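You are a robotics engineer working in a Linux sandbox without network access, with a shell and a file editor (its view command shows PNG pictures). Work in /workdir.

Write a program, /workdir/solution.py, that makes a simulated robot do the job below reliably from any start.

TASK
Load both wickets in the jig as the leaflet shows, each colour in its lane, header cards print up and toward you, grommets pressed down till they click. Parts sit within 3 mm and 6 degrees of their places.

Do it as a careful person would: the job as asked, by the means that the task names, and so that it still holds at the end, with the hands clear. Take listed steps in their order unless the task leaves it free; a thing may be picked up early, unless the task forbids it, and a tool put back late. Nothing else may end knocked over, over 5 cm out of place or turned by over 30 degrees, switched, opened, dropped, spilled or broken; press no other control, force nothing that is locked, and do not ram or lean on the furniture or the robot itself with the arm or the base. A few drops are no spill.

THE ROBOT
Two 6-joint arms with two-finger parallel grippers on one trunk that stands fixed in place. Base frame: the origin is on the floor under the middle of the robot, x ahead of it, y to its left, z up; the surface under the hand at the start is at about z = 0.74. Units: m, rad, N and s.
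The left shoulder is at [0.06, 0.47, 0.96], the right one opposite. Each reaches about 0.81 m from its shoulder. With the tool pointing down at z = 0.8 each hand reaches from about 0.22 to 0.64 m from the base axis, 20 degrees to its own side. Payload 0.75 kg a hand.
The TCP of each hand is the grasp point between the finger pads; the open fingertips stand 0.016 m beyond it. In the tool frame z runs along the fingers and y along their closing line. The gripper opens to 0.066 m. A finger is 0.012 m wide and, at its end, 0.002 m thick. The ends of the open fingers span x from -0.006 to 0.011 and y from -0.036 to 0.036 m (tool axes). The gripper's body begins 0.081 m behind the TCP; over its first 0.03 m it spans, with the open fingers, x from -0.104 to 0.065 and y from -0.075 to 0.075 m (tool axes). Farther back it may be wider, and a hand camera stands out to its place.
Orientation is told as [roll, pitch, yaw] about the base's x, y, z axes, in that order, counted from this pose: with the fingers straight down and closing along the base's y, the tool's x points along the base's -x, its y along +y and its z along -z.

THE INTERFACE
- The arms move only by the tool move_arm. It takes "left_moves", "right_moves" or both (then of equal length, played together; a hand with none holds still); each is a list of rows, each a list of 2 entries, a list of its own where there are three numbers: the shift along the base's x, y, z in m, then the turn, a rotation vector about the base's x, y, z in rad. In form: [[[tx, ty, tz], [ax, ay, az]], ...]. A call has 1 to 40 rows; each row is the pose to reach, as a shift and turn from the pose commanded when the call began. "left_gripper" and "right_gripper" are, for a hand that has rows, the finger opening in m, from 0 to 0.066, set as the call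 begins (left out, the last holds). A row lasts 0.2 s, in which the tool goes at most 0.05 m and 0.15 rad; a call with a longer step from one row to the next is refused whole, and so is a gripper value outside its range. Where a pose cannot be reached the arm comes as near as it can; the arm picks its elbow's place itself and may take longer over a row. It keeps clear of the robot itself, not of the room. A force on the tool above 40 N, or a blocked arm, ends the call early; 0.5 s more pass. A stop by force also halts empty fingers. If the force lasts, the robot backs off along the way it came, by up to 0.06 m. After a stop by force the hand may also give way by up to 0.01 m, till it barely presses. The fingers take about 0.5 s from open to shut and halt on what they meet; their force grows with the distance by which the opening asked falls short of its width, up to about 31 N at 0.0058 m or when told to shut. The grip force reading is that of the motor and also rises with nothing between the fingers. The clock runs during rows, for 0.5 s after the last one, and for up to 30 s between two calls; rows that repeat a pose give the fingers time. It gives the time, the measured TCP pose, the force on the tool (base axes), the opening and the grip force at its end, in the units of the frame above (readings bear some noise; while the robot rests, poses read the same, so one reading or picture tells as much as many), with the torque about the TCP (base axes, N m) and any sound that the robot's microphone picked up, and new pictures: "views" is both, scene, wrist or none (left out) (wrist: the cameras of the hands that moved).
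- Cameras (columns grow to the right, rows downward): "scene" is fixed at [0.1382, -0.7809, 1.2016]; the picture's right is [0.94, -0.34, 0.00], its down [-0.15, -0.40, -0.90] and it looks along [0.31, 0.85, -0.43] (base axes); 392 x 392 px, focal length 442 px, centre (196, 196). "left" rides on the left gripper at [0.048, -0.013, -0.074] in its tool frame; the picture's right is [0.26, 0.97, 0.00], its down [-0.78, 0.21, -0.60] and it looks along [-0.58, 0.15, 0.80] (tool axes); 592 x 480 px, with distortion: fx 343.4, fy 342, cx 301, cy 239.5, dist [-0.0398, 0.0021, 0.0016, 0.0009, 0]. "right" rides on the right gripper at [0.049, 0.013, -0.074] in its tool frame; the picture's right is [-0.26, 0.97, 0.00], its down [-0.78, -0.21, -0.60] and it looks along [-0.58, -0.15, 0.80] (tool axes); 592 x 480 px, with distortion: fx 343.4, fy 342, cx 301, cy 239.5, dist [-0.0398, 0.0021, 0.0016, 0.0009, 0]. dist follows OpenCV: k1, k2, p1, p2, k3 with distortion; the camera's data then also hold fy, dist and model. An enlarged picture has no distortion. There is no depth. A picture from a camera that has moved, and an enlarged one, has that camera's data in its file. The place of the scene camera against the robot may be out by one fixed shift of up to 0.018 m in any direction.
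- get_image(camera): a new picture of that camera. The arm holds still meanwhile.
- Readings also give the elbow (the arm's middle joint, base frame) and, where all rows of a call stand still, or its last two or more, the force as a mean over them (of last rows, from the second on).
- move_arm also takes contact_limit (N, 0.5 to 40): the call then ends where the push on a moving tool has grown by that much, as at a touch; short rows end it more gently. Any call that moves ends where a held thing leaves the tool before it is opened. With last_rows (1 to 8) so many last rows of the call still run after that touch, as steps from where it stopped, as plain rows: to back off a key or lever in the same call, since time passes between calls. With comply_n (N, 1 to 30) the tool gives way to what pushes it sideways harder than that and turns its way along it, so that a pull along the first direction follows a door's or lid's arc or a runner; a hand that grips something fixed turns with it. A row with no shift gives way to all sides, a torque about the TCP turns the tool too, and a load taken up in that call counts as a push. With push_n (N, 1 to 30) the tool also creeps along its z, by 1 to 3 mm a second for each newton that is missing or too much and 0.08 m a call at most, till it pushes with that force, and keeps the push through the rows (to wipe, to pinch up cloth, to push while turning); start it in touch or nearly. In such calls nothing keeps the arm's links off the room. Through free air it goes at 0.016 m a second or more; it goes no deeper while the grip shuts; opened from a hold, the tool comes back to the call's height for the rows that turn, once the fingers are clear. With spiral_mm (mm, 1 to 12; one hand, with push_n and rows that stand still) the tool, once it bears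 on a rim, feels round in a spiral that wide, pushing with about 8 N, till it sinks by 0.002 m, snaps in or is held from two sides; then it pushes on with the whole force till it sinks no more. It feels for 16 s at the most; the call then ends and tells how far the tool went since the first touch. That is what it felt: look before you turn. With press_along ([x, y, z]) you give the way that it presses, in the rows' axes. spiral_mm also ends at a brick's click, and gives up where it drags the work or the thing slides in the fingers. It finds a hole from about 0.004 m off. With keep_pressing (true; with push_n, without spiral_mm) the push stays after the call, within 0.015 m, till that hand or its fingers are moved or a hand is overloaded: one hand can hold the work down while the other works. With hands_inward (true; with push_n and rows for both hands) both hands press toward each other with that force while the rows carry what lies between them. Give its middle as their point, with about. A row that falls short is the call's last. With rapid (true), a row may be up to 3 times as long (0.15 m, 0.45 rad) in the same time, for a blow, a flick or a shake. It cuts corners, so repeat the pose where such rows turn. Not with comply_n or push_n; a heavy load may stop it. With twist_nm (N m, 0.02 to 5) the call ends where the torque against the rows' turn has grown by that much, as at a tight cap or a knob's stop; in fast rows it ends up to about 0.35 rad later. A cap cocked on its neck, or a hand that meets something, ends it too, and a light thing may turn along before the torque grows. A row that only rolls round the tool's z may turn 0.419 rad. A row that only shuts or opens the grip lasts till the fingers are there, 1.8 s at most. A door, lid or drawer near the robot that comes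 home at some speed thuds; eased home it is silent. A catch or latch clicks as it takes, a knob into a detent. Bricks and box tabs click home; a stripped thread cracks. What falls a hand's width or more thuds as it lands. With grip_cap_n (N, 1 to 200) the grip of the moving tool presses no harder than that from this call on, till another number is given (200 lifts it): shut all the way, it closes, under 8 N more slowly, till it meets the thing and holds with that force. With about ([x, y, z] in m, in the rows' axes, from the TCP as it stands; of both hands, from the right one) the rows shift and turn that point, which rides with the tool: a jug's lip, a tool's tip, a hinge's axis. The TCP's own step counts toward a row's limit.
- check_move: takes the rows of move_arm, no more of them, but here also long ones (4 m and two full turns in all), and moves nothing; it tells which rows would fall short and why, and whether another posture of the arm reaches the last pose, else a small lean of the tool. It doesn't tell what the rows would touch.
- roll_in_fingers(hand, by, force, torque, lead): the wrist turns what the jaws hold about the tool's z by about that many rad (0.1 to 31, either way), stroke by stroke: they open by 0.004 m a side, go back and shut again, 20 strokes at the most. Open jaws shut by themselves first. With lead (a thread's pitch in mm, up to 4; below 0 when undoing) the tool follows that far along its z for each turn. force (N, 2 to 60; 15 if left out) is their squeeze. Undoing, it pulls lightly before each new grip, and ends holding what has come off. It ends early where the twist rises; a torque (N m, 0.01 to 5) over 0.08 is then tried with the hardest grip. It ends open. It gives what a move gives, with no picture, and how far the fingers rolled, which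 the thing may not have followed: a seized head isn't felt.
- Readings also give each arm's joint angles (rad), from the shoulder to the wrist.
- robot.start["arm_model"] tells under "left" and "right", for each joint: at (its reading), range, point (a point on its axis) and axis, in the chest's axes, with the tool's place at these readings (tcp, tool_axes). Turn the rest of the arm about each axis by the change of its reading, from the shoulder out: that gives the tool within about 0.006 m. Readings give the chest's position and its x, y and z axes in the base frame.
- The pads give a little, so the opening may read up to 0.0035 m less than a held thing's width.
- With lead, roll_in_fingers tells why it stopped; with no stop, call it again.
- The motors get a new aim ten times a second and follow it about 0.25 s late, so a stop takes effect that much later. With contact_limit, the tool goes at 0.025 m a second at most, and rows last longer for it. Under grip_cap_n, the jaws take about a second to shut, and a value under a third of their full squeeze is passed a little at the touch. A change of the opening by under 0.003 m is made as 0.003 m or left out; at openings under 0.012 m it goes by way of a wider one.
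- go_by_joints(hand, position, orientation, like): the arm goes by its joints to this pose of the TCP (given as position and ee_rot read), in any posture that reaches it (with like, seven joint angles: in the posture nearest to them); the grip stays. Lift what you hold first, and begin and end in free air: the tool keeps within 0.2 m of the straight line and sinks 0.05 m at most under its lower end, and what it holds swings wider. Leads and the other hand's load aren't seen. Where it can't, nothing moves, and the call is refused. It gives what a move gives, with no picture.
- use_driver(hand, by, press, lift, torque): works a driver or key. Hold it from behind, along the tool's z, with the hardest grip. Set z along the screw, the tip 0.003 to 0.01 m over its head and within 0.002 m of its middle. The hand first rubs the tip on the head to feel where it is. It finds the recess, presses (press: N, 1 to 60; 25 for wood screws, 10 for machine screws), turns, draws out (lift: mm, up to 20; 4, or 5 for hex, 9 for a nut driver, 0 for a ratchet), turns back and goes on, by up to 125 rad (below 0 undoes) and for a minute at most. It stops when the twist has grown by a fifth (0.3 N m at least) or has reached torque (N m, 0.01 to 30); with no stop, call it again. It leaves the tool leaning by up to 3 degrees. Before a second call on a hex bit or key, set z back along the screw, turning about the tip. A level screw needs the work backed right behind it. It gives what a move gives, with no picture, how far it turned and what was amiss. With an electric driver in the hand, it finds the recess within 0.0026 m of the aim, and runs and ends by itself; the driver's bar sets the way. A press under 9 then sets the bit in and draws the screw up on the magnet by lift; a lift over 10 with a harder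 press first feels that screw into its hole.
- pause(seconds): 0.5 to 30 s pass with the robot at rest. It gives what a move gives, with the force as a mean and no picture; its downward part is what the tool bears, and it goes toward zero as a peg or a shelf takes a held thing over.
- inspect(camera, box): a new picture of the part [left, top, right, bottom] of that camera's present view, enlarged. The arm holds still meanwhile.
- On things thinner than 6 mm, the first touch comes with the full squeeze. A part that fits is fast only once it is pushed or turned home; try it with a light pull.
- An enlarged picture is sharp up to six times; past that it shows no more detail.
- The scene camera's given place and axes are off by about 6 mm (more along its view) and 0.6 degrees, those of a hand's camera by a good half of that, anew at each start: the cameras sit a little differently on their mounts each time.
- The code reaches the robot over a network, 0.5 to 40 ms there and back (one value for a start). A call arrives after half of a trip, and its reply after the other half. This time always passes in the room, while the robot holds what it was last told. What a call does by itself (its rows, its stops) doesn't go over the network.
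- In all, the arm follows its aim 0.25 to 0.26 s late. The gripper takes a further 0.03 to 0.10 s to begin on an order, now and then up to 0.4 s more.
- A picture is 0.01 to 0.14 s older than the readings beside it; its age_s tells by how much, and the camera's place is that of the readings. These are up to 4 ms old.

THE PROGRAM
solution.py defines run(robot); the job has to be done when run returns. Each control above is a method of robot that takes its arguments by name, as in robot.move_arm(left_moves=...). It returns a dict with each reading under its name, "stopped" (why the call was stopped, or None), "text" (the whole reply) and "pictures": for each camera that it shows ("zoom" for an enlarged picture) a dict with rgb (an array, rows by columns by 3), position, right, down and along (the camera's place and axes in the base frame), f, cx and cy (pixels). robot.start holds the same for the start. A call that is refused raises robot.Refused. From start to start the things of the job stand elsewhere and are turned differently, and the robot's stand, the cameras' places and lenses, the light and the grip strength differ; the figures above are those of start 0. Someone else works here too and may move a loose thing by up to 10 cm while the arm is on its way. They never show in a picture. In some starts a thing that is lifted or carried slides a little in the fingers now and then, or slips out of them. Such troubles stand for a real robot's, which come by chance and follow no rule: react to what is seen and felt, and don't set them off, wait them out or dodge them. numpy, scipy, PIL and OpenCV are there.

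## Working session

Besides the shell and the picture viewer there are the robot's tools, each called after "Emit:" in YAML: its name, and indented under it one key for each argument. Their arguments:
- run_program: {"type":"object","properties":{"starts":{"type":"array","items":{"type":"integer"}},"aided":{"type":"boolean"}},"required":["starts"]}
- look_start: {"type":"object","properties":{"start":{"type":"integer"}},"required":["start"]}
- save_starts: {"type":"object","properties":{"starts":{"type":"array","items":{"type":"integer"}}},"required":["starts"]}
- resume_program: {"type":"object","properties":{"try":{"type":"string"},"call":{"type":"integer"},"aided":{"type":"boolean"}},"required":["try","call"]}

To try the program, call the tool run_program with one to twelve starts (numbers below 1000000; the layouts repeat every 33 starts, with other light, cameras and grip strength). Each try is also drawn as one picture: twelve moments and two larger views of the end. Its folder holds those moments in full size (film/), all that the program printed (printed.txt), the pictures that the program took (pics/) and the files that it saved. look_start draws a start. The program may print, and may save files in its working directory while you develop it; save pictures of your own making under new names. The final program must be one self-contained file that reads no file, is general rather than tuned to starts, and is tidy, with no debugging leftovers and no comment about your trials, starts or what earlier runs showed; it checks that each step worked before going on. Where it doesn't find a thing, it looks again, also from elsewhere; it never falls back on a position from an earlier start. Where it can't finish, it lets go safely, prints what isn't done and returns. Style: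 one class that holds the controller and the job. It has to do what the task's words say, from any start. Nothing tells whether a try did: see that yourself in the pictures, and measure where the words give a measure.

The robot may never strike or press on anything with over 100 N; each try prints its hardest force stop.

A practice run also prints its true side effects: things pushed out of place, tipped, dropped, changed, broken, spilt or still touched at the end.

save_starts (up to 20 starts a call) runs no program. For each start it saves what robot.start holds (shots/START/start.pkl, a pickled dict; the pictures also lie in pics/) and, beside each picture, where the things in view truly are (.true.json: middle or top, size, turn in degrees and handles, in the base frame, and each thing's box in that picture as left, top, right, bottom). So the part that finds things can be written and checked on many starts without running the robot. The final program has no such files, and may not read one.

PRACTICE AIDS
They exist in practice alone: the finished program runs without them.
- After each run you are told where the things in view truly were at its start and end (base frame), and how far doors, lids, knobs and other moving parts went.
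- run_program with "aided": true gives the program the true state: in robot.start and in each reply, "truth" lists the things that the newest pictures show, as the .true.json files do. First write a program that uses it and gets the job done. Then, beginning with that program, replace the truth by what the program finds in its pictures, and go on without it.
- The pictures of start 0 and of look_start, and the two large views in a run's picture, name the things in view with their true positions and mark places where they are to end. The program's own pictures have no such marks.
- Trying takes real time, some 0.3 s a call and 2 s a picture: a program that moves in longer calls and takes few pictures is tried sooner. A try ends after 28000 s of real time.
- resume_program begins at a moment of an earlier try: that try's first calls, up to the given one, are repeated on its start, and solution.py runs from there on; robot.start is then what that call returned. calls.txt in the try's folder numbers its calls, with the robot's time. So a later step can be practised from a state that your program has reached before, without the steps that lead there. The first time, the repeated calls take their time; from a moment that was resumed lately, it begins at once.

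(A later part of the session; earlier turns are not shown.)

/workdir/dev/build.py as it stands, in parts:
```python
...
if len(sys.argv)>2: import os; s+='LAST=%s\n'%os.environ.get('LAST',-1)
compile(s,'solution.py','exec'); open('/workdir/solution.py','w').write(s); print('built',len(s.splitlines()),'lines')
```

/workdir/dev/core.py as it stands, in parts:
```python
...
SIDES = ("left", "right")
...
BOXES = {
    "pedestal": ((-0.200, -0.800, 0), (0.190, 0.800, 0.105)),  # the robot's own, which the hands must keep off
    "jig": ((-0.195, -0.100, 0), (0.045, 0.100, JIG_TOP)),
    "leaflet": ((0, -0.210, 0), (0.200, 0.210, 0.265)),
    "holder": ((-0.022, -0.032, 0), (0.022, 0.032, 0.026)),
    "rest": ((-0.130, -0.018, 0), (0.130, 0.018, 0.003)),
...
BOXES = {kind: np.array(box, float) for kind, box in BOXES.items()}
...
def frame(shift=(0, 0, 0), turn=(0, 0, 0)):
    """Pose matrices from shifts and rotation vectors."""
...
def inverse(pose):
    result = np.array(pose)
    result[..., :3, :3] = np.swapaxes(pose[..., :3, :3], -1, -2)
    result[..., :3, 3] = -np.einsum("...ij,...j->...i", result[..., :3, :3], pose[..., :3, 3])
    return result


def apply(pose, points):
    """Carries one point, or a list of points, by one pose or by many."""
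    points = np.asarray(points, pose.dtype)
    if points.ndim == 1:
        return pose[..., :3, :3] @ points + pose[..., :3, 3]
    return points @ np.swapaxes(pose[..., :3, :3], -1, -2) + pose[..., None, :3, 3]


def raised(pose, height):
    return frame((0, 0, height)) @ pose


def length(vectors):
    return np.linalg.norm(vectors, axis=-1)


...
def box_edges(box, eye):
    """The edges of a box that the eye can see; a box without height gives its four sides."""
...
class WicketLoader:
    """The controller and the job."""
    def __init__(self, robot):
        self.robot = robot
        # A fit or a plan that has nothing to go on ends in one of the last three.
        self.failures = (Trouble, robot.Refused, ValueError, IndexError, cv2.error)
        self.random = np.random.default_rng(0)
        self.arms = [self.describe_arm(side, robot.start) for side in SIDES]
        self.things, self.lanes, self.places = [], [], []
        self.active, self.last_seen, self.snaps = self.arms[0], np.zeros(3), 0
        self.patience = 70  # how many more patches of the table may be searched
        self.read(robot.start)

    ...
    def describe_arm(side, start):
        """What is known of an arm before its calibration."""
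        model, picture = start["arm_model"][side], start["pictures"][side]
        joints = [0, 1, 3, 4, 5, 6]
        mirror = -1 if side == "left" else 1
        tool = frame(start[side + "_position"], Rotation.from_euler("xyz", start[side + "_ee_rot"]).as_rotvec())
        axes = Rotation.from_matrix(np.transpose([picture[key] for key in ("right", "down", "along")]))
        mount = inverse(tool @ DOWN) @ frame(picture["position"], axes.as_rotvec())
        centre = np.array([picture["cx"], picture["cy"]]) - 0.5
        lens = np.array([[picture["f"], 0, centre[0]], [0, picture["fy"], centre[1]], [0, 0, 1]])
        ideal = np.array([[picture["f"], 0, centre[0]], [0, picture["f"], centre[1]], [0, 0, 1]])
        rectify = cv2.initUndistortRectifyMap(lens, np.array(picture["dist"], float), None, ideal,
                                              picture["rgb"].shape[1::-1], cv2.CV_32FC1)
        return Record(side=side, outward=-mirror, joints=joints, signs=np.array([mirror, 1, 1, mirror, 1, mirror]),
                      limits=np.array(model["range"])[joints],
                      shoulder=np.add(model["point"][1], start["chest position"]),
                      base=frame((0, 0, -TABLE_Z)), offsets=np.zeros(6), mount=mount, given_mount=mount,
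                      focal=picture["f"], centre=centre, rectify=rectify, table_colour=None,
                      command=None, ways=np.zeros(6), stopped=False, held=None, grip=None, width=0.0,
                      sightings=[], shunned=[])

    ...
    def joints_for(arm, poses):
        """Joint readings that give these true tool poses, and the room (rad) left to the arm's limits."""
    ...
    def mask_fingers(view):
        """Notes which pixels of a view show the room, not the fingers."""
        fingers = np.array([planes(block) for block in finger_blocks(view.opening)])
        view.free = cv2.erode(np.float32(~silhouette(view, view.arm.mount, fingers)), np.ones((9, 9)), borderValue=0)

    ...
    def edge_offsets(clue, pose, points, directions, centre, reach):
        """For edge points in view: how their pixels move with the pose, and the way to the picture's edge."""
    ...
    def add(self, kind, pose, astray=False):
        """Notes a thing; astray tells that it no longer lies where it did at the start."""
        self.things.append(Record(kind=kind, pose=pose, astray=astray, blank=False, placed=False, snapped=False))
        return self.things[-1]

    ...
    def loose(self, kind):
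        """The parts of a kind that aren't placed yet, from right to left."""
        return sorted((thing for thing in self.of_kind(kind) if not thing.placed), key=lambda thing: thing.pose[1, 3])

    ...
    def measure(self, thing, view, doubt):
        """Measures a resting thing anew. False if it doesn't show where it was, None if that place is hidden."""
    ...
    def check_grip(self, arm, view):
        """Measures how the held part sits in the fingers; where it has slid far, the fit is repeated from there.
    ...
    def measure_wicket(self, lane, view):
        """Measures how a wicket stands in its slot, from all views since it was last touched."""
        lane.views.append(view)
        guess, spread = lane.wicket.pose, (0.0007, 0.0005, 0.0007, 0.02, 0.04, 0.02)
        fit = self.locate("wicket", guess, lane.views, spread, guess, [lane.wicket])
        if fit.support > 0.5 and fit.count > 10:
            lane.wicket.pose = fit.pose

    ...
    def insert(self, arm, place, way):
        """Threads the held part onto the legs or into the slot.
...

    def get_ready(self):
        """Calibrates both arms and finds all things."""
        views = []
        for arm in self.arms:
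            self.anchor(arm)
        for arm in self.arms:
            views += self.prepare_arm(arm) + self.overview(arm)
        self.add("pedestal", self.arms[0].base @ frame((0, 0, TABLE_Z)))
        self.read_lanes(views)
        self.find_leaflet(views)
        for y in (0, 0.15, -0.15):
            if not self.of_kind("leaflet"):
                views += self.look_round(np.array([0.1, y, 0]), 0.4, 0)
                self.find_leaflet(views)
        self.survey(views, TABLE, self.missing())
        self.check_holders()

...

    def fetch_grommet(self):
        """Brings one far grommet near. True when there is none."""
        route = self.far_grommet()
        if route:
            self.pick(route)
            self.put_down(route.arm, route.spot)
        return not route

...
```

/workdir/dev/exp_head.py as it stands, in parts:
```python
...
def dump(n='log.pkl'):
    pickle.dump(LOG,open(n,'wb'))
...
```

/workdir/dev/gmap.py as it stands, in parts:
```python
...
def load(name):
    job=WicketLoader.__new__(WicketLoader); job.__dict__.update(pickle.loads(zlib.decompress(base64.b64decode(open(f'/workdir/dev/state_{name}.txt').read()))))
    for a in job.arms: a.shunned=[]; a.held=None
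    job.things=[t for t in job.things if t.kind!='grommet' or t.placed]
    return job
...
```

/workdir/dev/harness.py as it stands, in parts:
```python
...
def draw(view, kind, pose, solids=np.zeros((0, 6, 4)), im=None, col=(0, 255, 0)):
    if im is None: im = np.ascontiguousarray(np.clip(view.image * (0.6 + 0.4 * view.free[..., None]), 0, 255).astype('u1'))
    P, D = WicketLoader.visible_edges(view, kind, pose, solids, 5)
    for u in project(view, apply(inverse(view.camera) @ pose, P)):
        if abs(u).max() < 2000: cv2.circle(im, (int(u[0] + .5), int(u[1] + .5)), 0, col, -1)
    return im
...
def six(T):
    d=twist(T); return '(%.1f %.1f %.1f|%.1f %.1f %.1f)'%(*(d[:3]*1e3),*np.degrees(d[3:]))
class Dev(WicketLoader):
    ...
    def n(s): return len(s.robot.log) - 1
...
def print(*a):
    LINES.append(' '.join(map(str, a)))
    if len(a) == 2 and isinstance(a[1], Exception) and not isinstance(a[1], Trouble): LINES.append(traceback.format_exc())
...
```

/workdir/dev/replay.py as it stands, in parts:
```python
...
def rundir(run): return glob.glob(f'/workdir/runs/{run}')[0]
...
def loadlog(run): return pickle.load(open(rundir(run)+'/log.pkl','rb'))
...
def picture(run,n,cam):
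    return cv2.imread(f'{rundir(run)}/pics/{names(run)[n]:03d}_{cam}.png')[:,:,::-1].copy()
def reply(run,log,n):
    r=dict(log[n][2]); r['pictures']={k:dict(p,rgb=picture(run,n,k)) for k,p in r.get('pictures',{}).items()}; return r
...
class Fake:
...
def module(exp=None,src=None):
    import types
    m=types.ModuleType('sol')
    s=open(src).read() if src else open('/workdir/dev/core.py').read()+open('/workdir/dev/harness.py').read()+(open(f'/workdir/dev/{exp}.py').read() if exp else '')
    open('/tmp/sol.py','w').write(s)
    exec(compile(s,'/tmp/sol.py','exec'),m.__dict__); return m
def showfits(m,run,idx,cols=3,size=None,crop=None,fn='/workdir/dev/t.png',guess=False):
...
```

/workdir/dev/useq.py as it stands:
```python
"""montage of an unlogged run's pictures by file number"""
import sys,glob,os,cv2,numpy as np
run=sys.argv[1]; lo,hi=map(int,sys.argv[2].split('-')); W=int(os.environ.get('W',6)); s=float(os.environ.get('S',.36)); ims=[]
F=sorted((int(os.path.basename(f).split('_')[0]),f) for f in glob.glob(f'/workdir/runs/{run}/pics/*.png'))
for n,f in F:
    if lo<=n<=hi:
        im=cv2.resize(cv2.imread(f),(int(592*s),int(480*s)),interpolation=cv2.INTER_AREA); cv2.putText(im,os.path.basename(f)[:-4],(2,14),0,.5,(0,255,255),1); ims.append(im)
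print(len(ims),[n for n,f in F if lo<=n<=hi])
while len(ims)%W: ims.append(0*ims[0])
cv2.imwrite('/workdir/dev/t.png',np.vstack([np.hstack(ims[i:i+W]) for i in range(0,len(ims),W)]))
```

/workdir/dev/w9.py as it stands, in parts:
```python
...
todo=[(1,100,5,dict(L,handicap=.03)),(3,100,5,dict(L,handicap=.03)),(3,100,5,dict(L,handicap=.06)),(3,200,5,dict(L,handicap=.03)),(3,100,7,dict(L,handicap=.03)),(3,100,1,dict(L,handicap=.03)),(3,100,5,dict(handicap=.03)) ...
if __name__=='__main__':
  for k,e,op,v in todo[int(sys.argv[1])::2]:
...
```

View /workdir/dev/t.png

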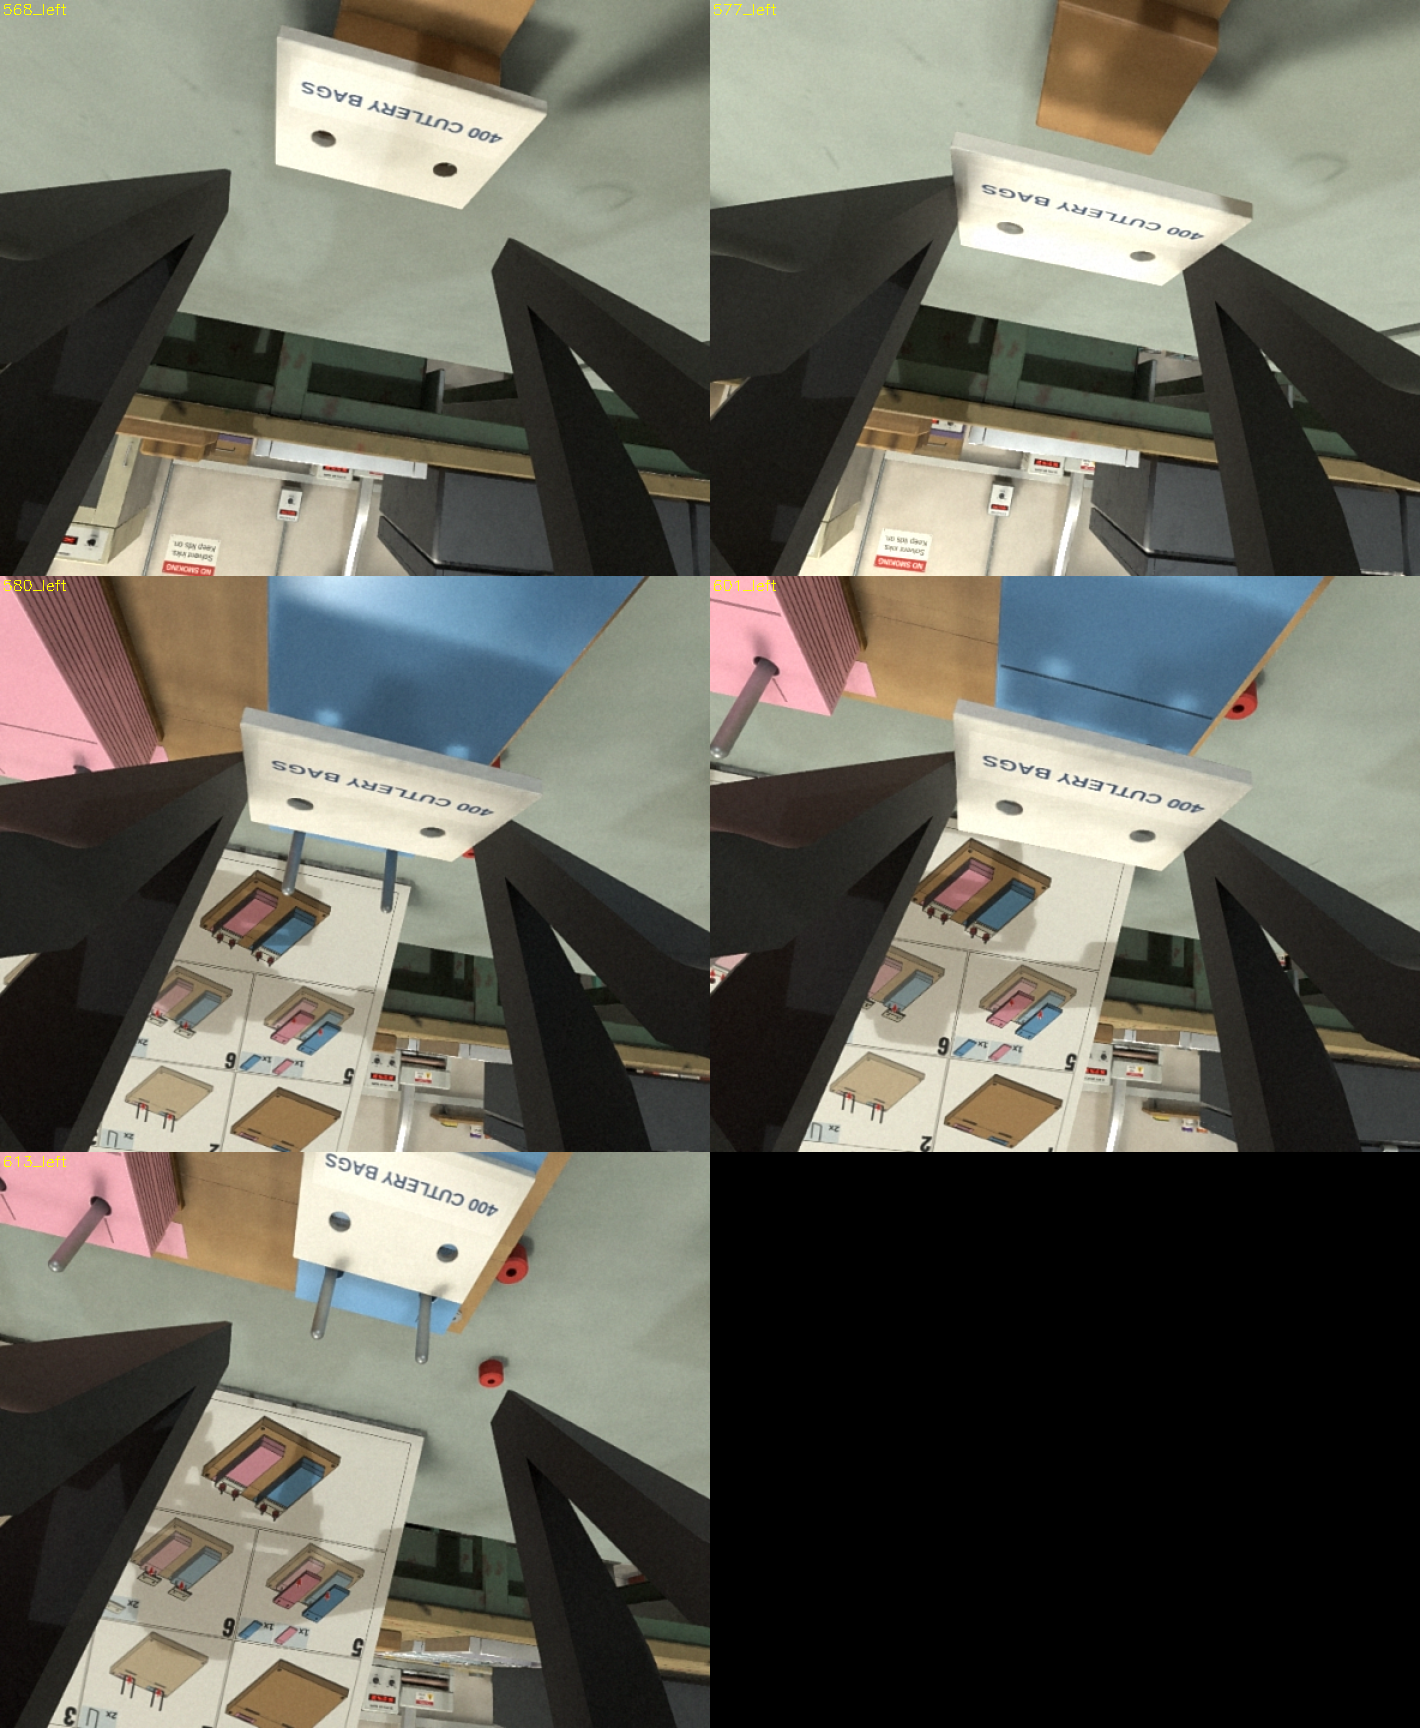

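```bash
cd /workdir && cat > dev/u1.py <<'EOF'
"""re-measures an unlogged run's pictures with the calibration of a logged run of the same start"""
import sys,io,contextlib,json; sys.path.insert(0,'/workdir/dev')
from replay import *
def state(run, call, m=None):
    m=m or module(src=rundir(run)+'/solution.py'); box={}
    old=m.WicketLoader.recover
    def recover(s):
        if s.n()>=call: box['job']=s; raise End
        old(s)
    m.WicketLoader.recover=recover
    with contextlib.redirect_stdout(io.StringIO()):
        try: m.run(Fake(run))
        except End: pass
    m.WicketLoader.recover=old
    return m,box['job']
def view(m,job,run,n,side,opening):
    arm=job.arms[m.SIDES.index(side)]; j=json.load(open(f'{rundir(run)}/pics/{n:03d}_{side}.json'))
    R=m.Rotation.from_matrix(np.transpose([j[k] for k in ('right','down','along')]))
    tool=m.frame(j['position'],R.as_rotvec())@m.inverse(arm.given_mount)
    raw=m.Record(**{**vars(arm),'base':np.eye(4),'offsets':np.zeros(6)})
    arm.q=job.joints_for(raw,tool)[0]; arm.opening=opening
    rgb=cv2.imread(f'{rundir(run)}/pics/{n:03d}_{side}.png')[:,:,::-1]
    image=cv2.remap(np.float32(rgb),*arm.rectify,cv2.INTER_CUBIC,borderMode=cv2.BORDER_REPLICATE)
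    v=m.Record(arm=arm,q=arm.q,opening=opening,image=cv2.GaussianBlur(image,(0,0),0.7),focal=arm.focal,centre=arm.centre,camera=job.tool(arm)@arm.mount,masked=False,n=n)
    job.mask_fingers(v); return v
if __name__=='__main__':
    import base64,zlib
    m,s=state(sys.argv[1],int(sys.argv[2]))
    d={k:v for k,v in s.__dict__.items() if k not in ('robot','fits','get_ready','fetch_grommet','fill','recover','follow','extra','failures')}
    for l in s.lanes: l.views=[]
    pickle.dump(d,open(f'/tmp/st_{sys.argv[1]}_{sys.argv[2]}.pkl','wb')); print('saved',s.n())
EOF
time python dev/u1.py 074_start405 494; sed -n 526,562p runs/073_start405/calls.txt | tr '\n' ';'
cat > solution.py <<'EOF'
def run(robot):
    r = robot.move_arm(left_moves=[[[0,0,0],[0,0,0]]], views='both')
    print({k: r[k] for k in ('left_position','left_wrist_force','left_gripper_width')})
    print([(t['name'], t['centre'], t['tilt']) for t in r['truth'] if 'header' in t['name'] or 'wicket' in t['name']])
    robot.inspect(camera='left', box=[180,90,480,290])
EOF
```

```text
saved 494
526 799.3 s move_arm;527 804.4 s move_arm;528 806.5 s move_arm;529 807.3 s move_arm;530 809.7 s move_arm;531 811.6 s move_arm;532 812.5 s move_arm;533 813.5 s move_arm;534 814.4 s move_arm;535 815.3 s move_arm;536 816.2 s move_arm;537 817.2 s move_arm;538 818.1 s move_arm;539 819.0 s move_arm;540 820.0 s move_arm;541 820.9 s move_arm;542 821.8 s move_arm;543 822.7 s move_arm;544 823.6 s move_arm;545 824.6 s move_arm;546 825.5 s move_arm;547 826.4 s move_arm;548 827.3 s move_arm;549 828.1 s move_arm;550 830.6 s move_arm;551 833.1 s move_arm;552 834.0 s move_arm;553 835.2 s move_arm;554 836.1 s move_arm;555 837.8 s move_arm;556 838.7 s move_arm;557 840.5 s move_arm;558 842.0 s move_arm;559 844.3 s move_arm;560 845.5 s move_arm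;561 846.2 s move_arm;562 848.8 s move_arm;
real	0m47.296s
user	0m58.522s
sys	0m1.884s
```

Emit:
resume_program:
  try: "073_start405"
  call: 549
  aided: true

```text
start 405: the program ran to its end; ended at 829 s after 2 calls; force stops 0; side effects: wk head0 is still touched; picture: runs/075_start405/film.png
truly, at the start (base frame, m): wire wicket middle [0.5, 0.193, 0.786], turned -87.0 degrees; backing card middle [0.43, 0.306, 0.756], turned -90.0 degrees; blue bag wad middle [0.398, 0.115, 0.747], turned -90.0 degrees; blue bag wad middle [0.359, 0.206, 0.747], turned -100.0 degrees; header card middle [0.582, 0.305, 0.756], turned -90.0 degrees; wire wicket middle [0.538, -0.208, 0.786], turned -71.0 degrees; backing card middle [0.354, -0.44, 0.756], turned -76.0 degrees; pink bag wad middle [0.389, -0.22, 0.747], turned 93.0 degrees; pink bag wad middle [0.379, -0.314, 0.747], turned -91.0 degrees; header card middle [0.502, -0.402, 0.756], turned -76.0 degrees; rubber grommet middle [0.618, 0.089, 0.746], turned 9.0 degrees; rubber grommet middle [0.546, 0.061, 0.746], turned -8.0 degrees; rubber grommet middle [0.539, -0.329, 0.746], turned 75.0 degrees; rubber grommet middle [0.603, -0.208, 0.746], turned 121.0 degrees; wire holder middle [0.538, -0.208, 0.753], turned -71.0 degrees; card rest middle [0.4, -0.428, 0.747], turned -76.0 degrees
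truly, at the end (base frame, m): blue bag wad middle [0.452, 0.002, 0.791], turned -90.0 degrees; header card middle [0.515, 0.0, 0.828], turned -91.0 degrees; wire wicket middle [0.53, -0.102, 0.786], turned -90.0 degrees; backing card middle [0.453, -0.101, 0.768], turned -90.0 degrees; pink bag wad middle [0.452, -0.102, 0.791], turned -90.0 degrees; pink bag wad middle [0.452, -0.102, 0.777], turned -90.0 degrees; header card middle [0.502, -0.402, 0.756], turned -76.0 degrees; rubber grommet middle [0.546, 0.061, 0.746], turned -8.0 degrees; wire holder middle [0.499, 0.194, 0.753], turned -86.0 degrees; wire holder middle [0.536, -0.209, 0.753], turned -71.0 degrees; leaflet middle [0.8, -0.133, 0.873], turned -91.0 degrees; card rest middle [0.4, -0.428, 0.747], turned -76.0 degrees; card rest middle [0.477, 0.306, 0.747], turned -90.0 degrees
{'left_position': [0.5197, 0.0107, 0.8369], 'left_wrist_force': [0.4, -1.2, 4.7], 'left_gripper_width': 0.0554}
[('header card', [0.515, 0.0, 0.828], 3), ('wire wicket', [0.53, -0.102, 0.786], 0), ('header card', [0.502, -0.402, 0.756], 0)]
```

```bash
cd /workdir && cat > dev/u2.py <<'EOF'
import sys; sys.path.insert(0,'/workdir/dev')
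from u1 import *
m=module('e16'); job=m.Dev.__new__(m.Dev); job.__dict__.update(pickle.load(open('/tmp/st_074_start405_494.pkl','rb'))); job.n=lambda:0; job.verbose=True
m.print=print
run='073_start405'; arm=job.arms[0]
head=max(job.loose('header'),key=lambda t:t.pose[1,3])
print(m.six(head.pose))
for n,d in ((567,.003),(568,.001)):
    v=view(m,job,run,n,'left',.066); job.measure(head,v,d); print(n,m.six(head.pose),'tool',m.six(job.tool(arm)@m.DOWN), arm.q)
v=view(m,job,run,577,'left',.0554); print('tool',m.six(job.tool(arm)@m.DOWN))
arm.held=head; arm.grip=m.inverse(m.raised(job.tool(arm),-.035))@head.pose; arm.width=.0554
ims=[]
for n in (577,580,601):
    v=view(m,job,run,n,'left',.0554); head.pose=job.tool(arm)@arm.grip
    job.check_grip(arm,v); print(n,'head',m.six(head.pose),'grip',m.six(arm.grip),'tool',m.six(job.tool(arm)@m.DOWN))
    im=m.draw(v,'header',head.pose)
    for l in job.lanes: m.draw(v,'wicket',l.wicket.pose,im=im,col=(255,0,0))
    if n==580:
        job.measure_wicket(job.lanes[0],v); print(m.six(job.lanes[0].wicket.pose)); m.draw(v,'wicket',job.lanes[0].wicket.pose,im=im,col=(255,255,0))
    ims.append(cv2.resize(im[60:320,150:500],None,fx=2,fy=2,interpolation=cv2.INTER_NEAREST))
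ims.append(0*ims[0])
cv2.imwrite('/workdir/dev/t.png',np.vstack([np.hstack(ims[:2]),np.hstack(ims[2:])])[...,::-1])
EOF
python dev/u2.py
```

```text
(57.5 354.1 14.4|0.0 0.0 -0.4)
  [0] #0 fit_resti head s0.77 n182 c0.9 (2.7 1.1 -0.6|-0.1 -0.3 0.1)
567 (60.2 355.1 13.8|-0.1 -0.3 -0.3) tool (53.6 354.4 52.6|-0.3 -35.3 -0.6) [-0.3652  0.6411  1.6916  0.7141  0.3436 -1.0036]
  [0] #1 fit_resti head s0.78 n181 c0.9 (-0.0 -0.0 -0.1|0.1 0.0 0.1)
568 (60.2 355.1 13.7|0.0 -0.3 -0.2) tool (53.7 354.4 52.5|-0.3 -35.3 -0.6) [-0.3651  0.6415  1.6912  0.7144  0.3434 -1.0038]
tool (54.1 353.2 63.4|-0.3 -35.7 -0.6)
  [0] #2 check_gri head s0.69 n177 c0.9 (1.1 -2.0 0.9|-0.7 -0.6 -0.3)
  [0] #3 check_gri head s0.84 n180 c1.0 (10.1 0.9 -3.5|-0.1 -4.0 0.7)
  [0] #4 check_gri head s0.83 n174 c1.0 (0.2 0.1 -0.1|-0.0 -0.2 -0.0)
  [0] #5 check_gri head s0.83 n174 c1.0 (0.3 0.1 -0.2|-0.0 -0.2 -0.0)
577 head (70.6 356.1 45.1|-0.2 -4.4 0.5) grip (-2.7 3.1 24.5|-1.5 -148.8 0.4) tool (54.1 353.2 63.4|-0.3 -35.7 -0.6)
  [0] #6 check_gri head s0.79 n174 c0.9 (0.3 0.3 -0.2|-0.1 -0.1 -0.1)
  [0] #7 check_gri head s0.80 n173 c1.0 (0.5 0.4 -0.3|-0.1 -0.2 -0.2)
580 head (-32.8 55.3 68.0|0.0 0.2 0.3) grip (-2.9 3.4 24.8|-1.4 -148.9 0.2) tool (-48.0 52.1 87.8|-0.0 -30.9 -0.8)
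  [0] #8 measure_w wick s0.98 n44 c1.0 (0.1 -0.2 -0.4|-0.2 0.8 0.1)
(-1.2 52.4 4.8|0.1 0.3 0.5)
  [0] #9 check_gri head s0.76 n181 c1.0 (-1.4 -0.5 2.0|-0.0 -6.6 -0.3)
  [0] #10 check_gri head s0.78 n176 c1.0 (-1.7 -0.6 2.2|-0.0 -6.4 -0.3)
601 head (-1.0 52.9 82.0|0.6 -6.8 0.2) grip (-2.7 2.9 22.4|-1.1 -155.5 0.2) tool (-14.9 49.9 99.6|0.5 -31.3 -0.7)
```

View /workdir/dev/t.png

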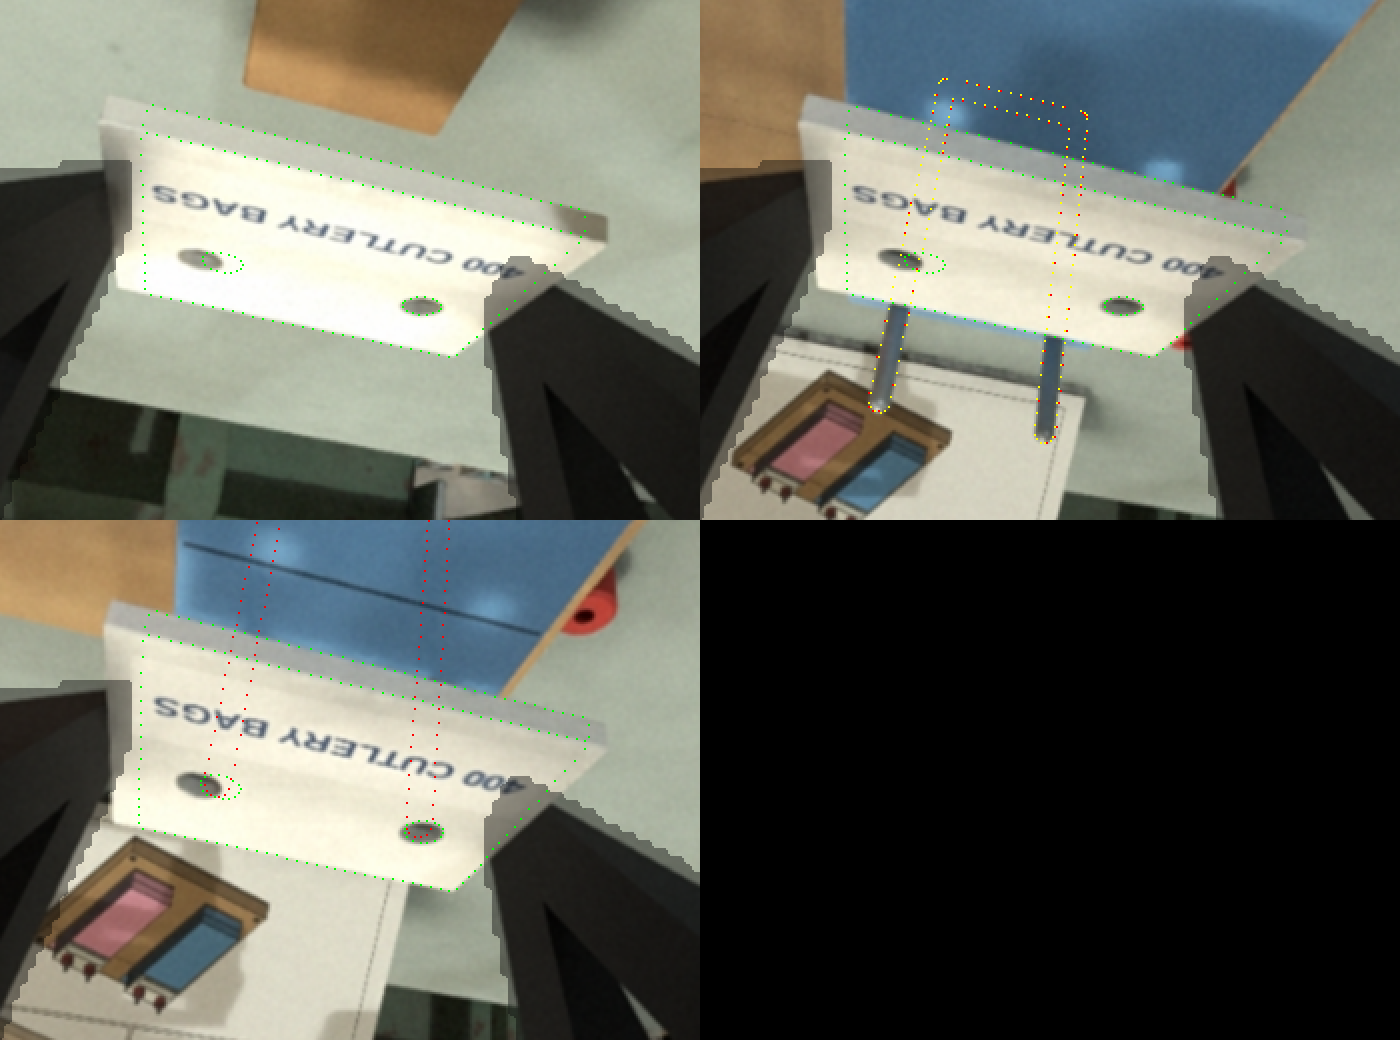

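```bash
cd /workdir && cat > dev/u3.py <<'EOF'
import sys; sys.path.insert(0,'/workdir/dev')
from replay import *
m=module('e16')
showfits(m,'074_start405',[166,167,169,177,179,175],cols=3,crop=(300,))
im=cv2.imread('/workdir/dev/t.png'); cv2.imwrite('/workdir/dev/t.png',cv2.resize(im,None,fx=1.3,fy=1.3,interpolation=cv2.INTER_NEAREST))
EOF
python dev/u3.py; grep -h -A12 '"header card"' shots/3/pics/000_scene.true.json | head -30; python - <<'EOF'
import pickle
L=pickle.load(open('/workdir/runs/074_start405/log.pkl','rb'))['log']
print([t for t in L[0][2]['truth'] if 'header' in t['name'] or 'backing' in t['name']])
EOF
```

```text
{"time_s": 0.0, "things": [{"name": "wire wicket", "centre": [0.503, 0.382, 0.786], "size": [0.036, 0.004, 0.082], "yaw": -121.0, "tilt": 0, "foot_top_z": [0.745, 0.827]}, {"name": "backing card", "centre": [0.33, 0.531, 0.756], "size": [0.056, 0.186, 0.004], "yaw": -76.0, "tilt": 0, "foot_top_z": [0.754, 0.758], "box": [53, 193, 86, 255]}, {"name": "blue bag wad", "centre": [0.356, 0.308, 0.747], "size": [0.056, 0.186, 0.014], "yaw": -91.0, "tilt": 0, "foot_top_z": [0.74, 0.754], "box": [137, 186, 157, 245]}, {"name": "blue bag wad", "centre": [0.349, 0.386, 0.747], "size": [0.056, 0.186, 0.014], "yaw": -87.0, "tilt": 0, "foot_top_z": [0.74, 0.754], "box": [110, 200, 132, 250]}, {"name": "header card", "centre": [0.477, 0.567, 0.756], "size": [0.056, 0.042, 0.004], "yaw": -76.0, "tilt": 0, "foot_top_z": [0.754, 0.758], "box": [47, 168, 69, 186]}, {"name": "wire wicket", "centre": [0.553, -0.007, 0.786], "size": [0.036, 0.004, 0.082], "yaw": -79.0, "tilt": 0, "foot_top_z": [0.745, 0.827]}, {"name": "backing card", "centre": [0.418, -0.251, 0.756], "size": [0.056, 0.186, 0.004], "yaw": -72.0, "tilt": 0, "foot_top_z": [0.754, 0.758], "box": [315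, 152, 353, 214]}, {"name": "pink bag wad", "centre": [0.31, -0.008, 0.747], "size": [0.056, 0.186, 0.014], "yaw": -88.0, "tilt": 0, "foot_top_z": [0.74, 0.754], "box": [244, 191, 271, 256]}, {"name": "pink bag wad", "centre": [0.369, -0.105, 0.747], "size": [0.056, 0.186, 0.014], "yaw": -85.0, "tilt": 0, "foot_top_z": [0.74, 0.754], "box": [273, 171, 305, 234]}, {"name": "header card", "centre": [0.563, -0.204, 0.756], "size": [0.056, 0.042, 0.004], "yaw": -72.0, "tilt": 0, "foot_top_z": [0.754, 0.758], "box": [304, 129, 327, 147]}, {"name": "rubber grommet", "centre": [0.585, 0.22, 0.746], "size": [0.014, 0.013, 0.012], "yaw": 131.0, "tilt": 0, "foot_top_z": [0.74, 0.752]}, {"name": "rubber grommet", "centre": [0.571, 0.334, 0.746], "size": [0.014, 0.013, 0.012], "yaw": 93.0, "tilt": 0, "foot_top_z": [0.74, 0.752]}, {"name": "rubber grommet", "centre": [0.256, 0.056, 0.746], "size": [0.014, 0.013, 0.012], "yaw": 33.0, "tilt": 0, "foot_top_z": [0.74, 0.752]}, {"name": "rubber grommet", "centre": [0.577, 0.079, 0.746], "size": [0.014, 0.013, 0.012], "yaw": 29.0, "tilt": 0, "foot_top_z": [0.74, 0.752]}, {"name": "wire holder", "centre": [0.503, 0.382, 0.753], "size": [0.064, 0.044, 0.026], "yaw": -121.0, "tilt": 0, "foot_top_z": [0.74, 0.766], "box": [107, 154, 126, 174]}, {"name": "wire holder", "centre": [0.553, -0.007, 0.753], "size": [0.064, 0.044, 0.026], "yaw": -79.0, "tilt": 0, "foot_top_z": [0.74, 0.766], "box": [238, 134, 263, 155]}]}
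[{'name': 'backing card', 'centre': [0.43, 0.306, 0.756], 'size': [0.056, 0.186, 0.004], 'yaw': -90.0, 'tilt': 0, 'foot_top_z': [0.754, 0.758]}, {'name': 'header card', 'centre': [0.582, 0.305, 0.756], 'size': [0.056, 0.042, 0.004], 'yaw': -90.0, 'tilt': 0, 'foot_top_z': [0.754, 0.758]}, {'name': 'backing card', 'centre': [0.354, -0.44, 0.756], 'size': [0.056, 0.186, 0.004], 'yaw': -76.0, 'tilt': 0, 'foot_top_z': [0.754, 0.758]}, {'name': 'header card', 'centre': [0.502, -0.402, 0.756], 'size': [0.056, 0.042, 0.004], 'yaw': -76.0, 'tilt': 0, 'foot_top_z': [0.754, 0.758]}]
```

View /workdir/dev/t.png

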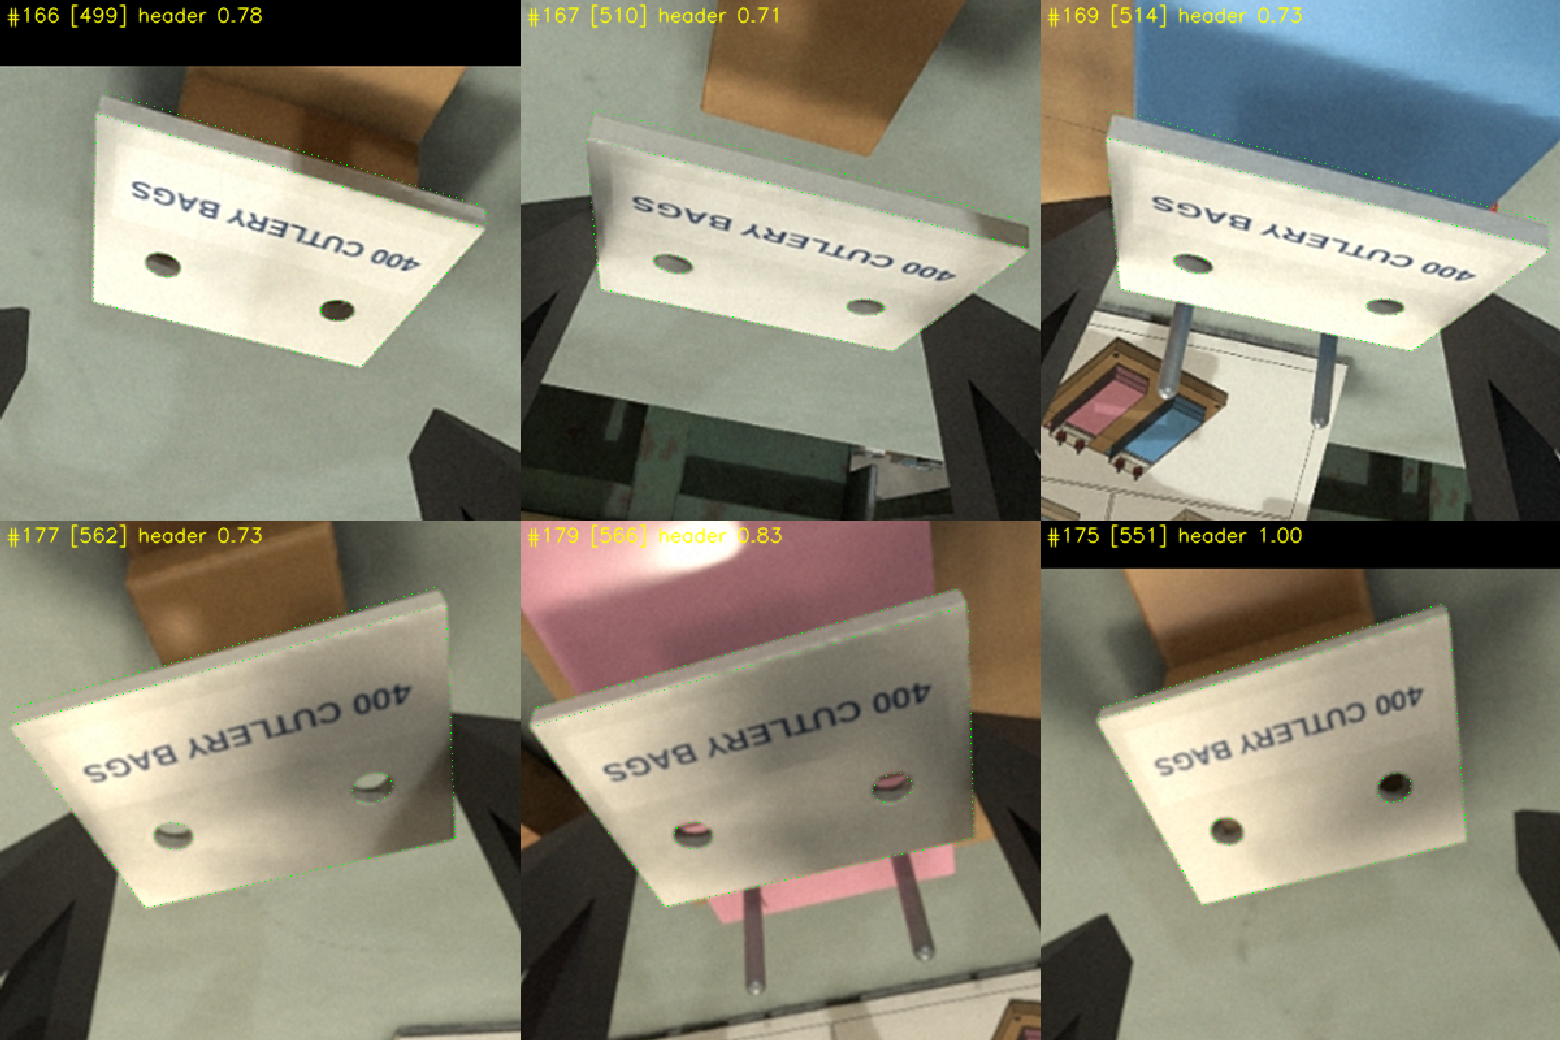

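```bash
cd /workdir && ls runs/*/log.pkl | wc -l; ls -d runs/06[5-9]* runs/07* | tr '\n' ' '; nproc; cat > dev/u4.py <<'EOF'
"""offsets of each model edge from the picture's edges, over logged fits"""
import sys; sys.path.insert(0,'/workdir/dev')
from replay import *
from multiprocessing import Pool
m=module('e16')
def work(run):
    D=loadlog(run); st=reply(run,D['log'],0) if 'arm_model' in D['log'][0][2] and len(D['log'][0][2]['pictures'])==3 else None
    if st is None: return []
    arms={s:m.WicketLoader.describe_arm(s,st) for s in m.SIDES}; out=[]; seen=set()
    for f in D['fits'] or []:
        if f['kind'] not in m.FLAT or f['support']<.6 or len(f['views'])!=1: continue
        n,side,cam,focal,centre=f['views'][0]
        if n in seen: continue
        seen.add(n); eye=m.apply(m.inverse(f['pose']),cam[:3,3])
        if m.length(eye-m.BOXES[f['kind']].mean(0))>.2: continue
        im=cv2.GaussianBlur(cv2.remap(np.float32(picture(run,n,side)),*arms[side].rectify,cv2.INTER_CUBIC),(0,0),.7)
        v=m.Record(camera=cam,focal=focal,centre=centre,image=im,arm=arms[side],opening=D['log'][n][2][side+'_gripper_width']); m.WicketLoader.mask_fingers(v)
        clue=m.Record(view=v,free=v.free)
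        for a,b in m.box_edges(m.BOXES[f['kind']],eye):
            if a[2]==b[2]==0:
                # height of the lower edge against the upper one
                res=[]
                for z in (0,m.BOXES[f['kind']][1,2]):
                    P=a+np.outer(np.linspace(.1,.9,30),b-a)+(0,0,z); Dr=np.tile((b-a)/m.length(b-a),(30,1))
                    sl,off,w=m.WicketLoader.edge_offsets(clue,f['pose'],P,Dr,f['pose'][:3,3],4)
                    if (w>.3).sum()<10: break
                    k=sl[:,:3]@f['pose'][:3,2]
                    if abs(k).mean()*m.BOXES[f['kind']][1,2]<9: break
                    res.append(np.median((off/k)[w>.3])*1e3)
                else: out.append((f['kind'],'x' if a[0]==b[0] else 'y',res[0],res[1]))
    return out
if __name__=='__main__':
    runs=[p.split('/')[-2] for p in sorted(glob.glob('/workdir/runs/0[5-7]*/log.pkl'))][-60:]
    R=sum(Pool(4).map(work,runs),[])
    for kind in m.FLAT:
        for ax in 'xy':
            A=np.array([r[2:] for r in R if r[:2]==(kind,ax)])
            if len(A): print(kind,ax,len(A),'lower',np.percentile(A[:,0],[10,50,90]).round(2),'upper',np.percentile(A[:,1],[10,50,90]).round(2),'thinner by',np.percentile(A[:,0]-A[:,1],[10,25,50,75,90]).round(2))
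EOF
OMP_NUM_THREADS=1 timeout 550 python dev/u4.py
```

```text
162
runs/065_start1 runs/065_start12 runs/065_start15 runs/065_start17 runs/065_start2 runs/065_start3 runs/065_start5 runs/065_start8 runs/066_start1 runs/066_start12 runs/066_start15 runs/066_start18 runs/066_start19 runs/066_start22 runs/066_start24 runs/066_start25 runs/066_start26 runs/066_start8 runs/067_start12 runs/067_start15 runs/067_start18 runs/067_start19 runs/067_start25 runs/067_start27 runs/067_start29 runs/067_start31 runs/068_start20 runs/068_start25 runs/068_start31 runs/068_start7 runs/069_start14 runs/069_start23 runs/069_start28 runs/069_start31 runs/069_start7 runs/069_start9 runs/070_start345 runs/070_start347 runs/070_start348 runs/070_start349 runs/070_start352 runs/070_start354 runs/070_start355 runs/070_start356 runs/070_start357 runs/070_start359 runs/070_start361 runs/070_start364 runs/071_start352 runs/072_start352 runs/073_start396 runs/073_start397 runs/073_start398 runs/073_start402 runs/073_start404 runs/073_start405 runs/073_start406 runs/073_start407 runs/073_start409 runs/073_start412 runs/073_start416 runs/073_start417 runs/074_start405 runs/075_start405 2
pink x 4 lower [-0.08 -0.05  0.24] upper [0.   0.12 0.19] thinner by [-0.24 -0.24 -0.19 -0.01  0.22]
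pink y 6 lower [-0.01  0.07  0.96] upper [-0.11 -0.07 -0.02] thinner by [0.03 0.05 0.13 0.78 1.07]
header x 277 lower [-0.    0.08  0.67] upper [-0.53 -0.08  0.01] thinner by [-0.01  0.16  0.5   0.62  0.74]
header y 4 lower [-0.22  0.17  0.64] upper [-0.04  0.04  0.1 ] thinner by [-0.32 -0.31  0.15  0.63  0.67]
```

```bash
cd /workdir && ls runs/075_start405/pics
```

```text
602_left.json
602_left.png
603_left.json
603_left.png
603_scene.json
603_scene.png
604_zoom.json
604_zoom.png
```

View /workdir/runs/075_start405/pics/604_zoom.png

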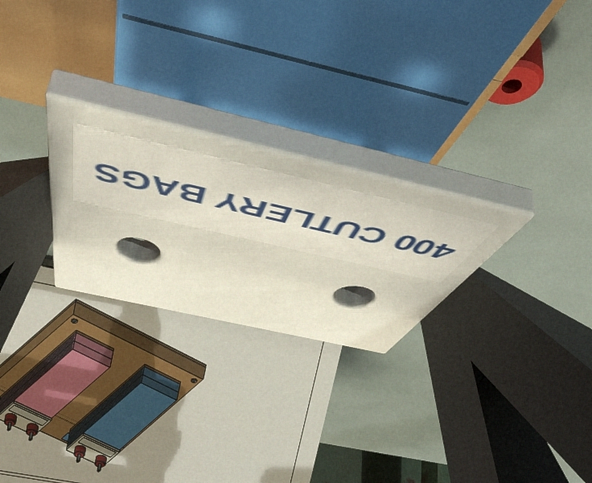

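```bash
cd /workdir && cat > solution.py <<'EOF'
def run(robot):
    keys = ('time_s','right_position','right_wrist_force','right_gripper_width','right_grip_force','stopped')
    print([robot.start[k] for k in keys])
    r = robot.move_arm(right_moves=[[[0,0,0],[0,0,0]]], views='both')
    print([r[k] for k in keys])
    print([(t['name'], t['centre'], t['tilt']) for t in r['truth'] if 'header' in t['name']])
    for i in range(4):
        r = robot.move_arm(right_moves=[[[0,0,0],[0,0,0]]], right_gripper=0, grip_cap_n=12, views='wrist')
        print([r[k] for k in keys])
    for i in range(4):
        r = robot.move_arm(right_moves=[[[0,0,0.004],[0,0,0]]], views='wrist')
        print([r[k] for k in keys])
EOF
```

```text
(no output)
```

Emit:
resume_program:
  try: "073_start405"
  call: 599
  aided: true

```text
start 405: the program ran to its end; ended at 947 s after 9 calls; force stops 0; side effects: wk wad01 is still touched; wk head0 is still touched; wk wire0 is still touched; picture: runs/076_start405/film.png
truly, at the start (base frame, m): wire wicket middle [0.5, 0.193, 0.786], turned -87.0 degrees; backing card middle [0.43, 0.306, 0.756], turned -90.0 degrees; blue bag wad middle [0.398, 0.115, 0.747], turned -90.0 degrees; blue bag wad middle [0.359, 0.206, 0.747], turned -100.0 degrees; header card middle [0.582, 0.305, 0.756], turned -90.0 degrees; wire wicket middle [0.538, -0.208, 0.786], turned -71.0 degrees; backing card middle [0.354, -0.44, 0.756], turned -76.0 degrees; pink bag wad middle [0.389, -0.22, 0.747], turned 93.0 degrees; pink bag wad middle [0.379, -0.314, 0.747], turned -91.0 degrees; header card middle [0.502, -0.402, 0.756], turned -76.0 degrees; rubber grommet middle [0.618, 0.089, 0.746], turned 9.0 degrees; rubber grommet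 middle [0.546, 0.061, 0.746], turned -8.0 degrees; rubber grommet middle [0.539, -0.329, 0.746], turned 75.0 degrees; rubber grommet middle [0.603, -0.208, 0.746], turned 121.0 degrees; wire holder middle [0.538, -0.208, 0.753], turned -71.0 degrees; card rest middle [0.4, -0.428, 0.747], turned -76.0 degrees
truly, at the end (base frame, m): wire wicket middle [0.528, 0.003, 0.786], turned -90.0 degrees; blue bag wad middle [0.452, 0.002, 0.777], turned -90.0 degrees; blue bag wad middle [0.451, 0.004, 0.791], turned -90.0 degrees; header card middle [0.504, 0.003, 0.8], turned -90.0 degrees; wire wicket middle [0.53, -0.102, 0.786], turned -90.0 degrees; backing card middle [0.453, -0.101, 0.768], turned -90.0 degrees; pink bag wad middle [0.452, -0.102, 0.791], turned -90.0 degrees; pink bag wad middle [0.452, -0.102, 0.777], turned -90.0 degrees; header card middle [0.502, -0.402, 0.756], turned -76.0 degrees; rubber grommet middle [0.546, 0.061, 0.746], turned -8.0 degrees; wire holder middle [0.499, 0.194, 0.753], turned -86.0 degrees; wire holder middle [0.536, -0.209, 0.753], turned -71.0 degrees; leaflet middle [0.8, -0.133, 0.873], turned -91.0 degrees; card rest middle [0.477, 0.306, 0.747], turned -90.0 degrees; card rest middle [0.4, -0.428, 0.747], turned -76.0 degrees
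[933.4, [0.5104, -0.0093, 0.8196], [-2.9, -3.9, 6.5], 0.054, 0.0, None]
[934.1, [0.5104, -0.0093, 0.8196], [-2.8, -4.2, 7.9], 0.054, 0.0, None]
[('header card', [0.507, 0.003, 0.8], 0), ('header card', [0.502, -0.402, 0.756], 0)]
[939.6, [0.5105, -0.0086, 0.8195], [-3.4, -4.0, 7.2], 0.0434, 9.8, None]
[940.9, [0.5106, -0.0085, 0.8195], [1.4, 0.3, 7.2], 0.0434, 10.4, None]
[941.6, [0.5106, -0.0085, 0.8195], [2.3, 0.2, 6.7], 0.0434, 9.5, None]
[942.4, [0.5106, -0.0085, 0.8194], [3.2, 1.2, 7.4], 0.0434, 9.9, None]
[943.1, [0.5105, -0.0085, 0.8195], [1.2, -0.7, 4.9], 0.0434, 10.1, None]
[943.8, [0.5104, -0.0086, 0.8195], [1.7, 1.0, 2.1], 0.0434, 9.2, None]
[945.1, [0.5092, -0.009, 0.8199], [5.1, 3.6, 0.3], 0.0434, 9.2, None]
[946.5, [0.5087, -0.0094, 0.82], [10.8, 8.5, -1.9], 0.0431, 10.5, None]
```

```bash
cd /workdir && W=3 S=0.85 python dev/useq.py 076_start405 0-9999
```

```text
10 [657, 657, 658, 659, 660, 661, 662, 663, 664, 665]
```

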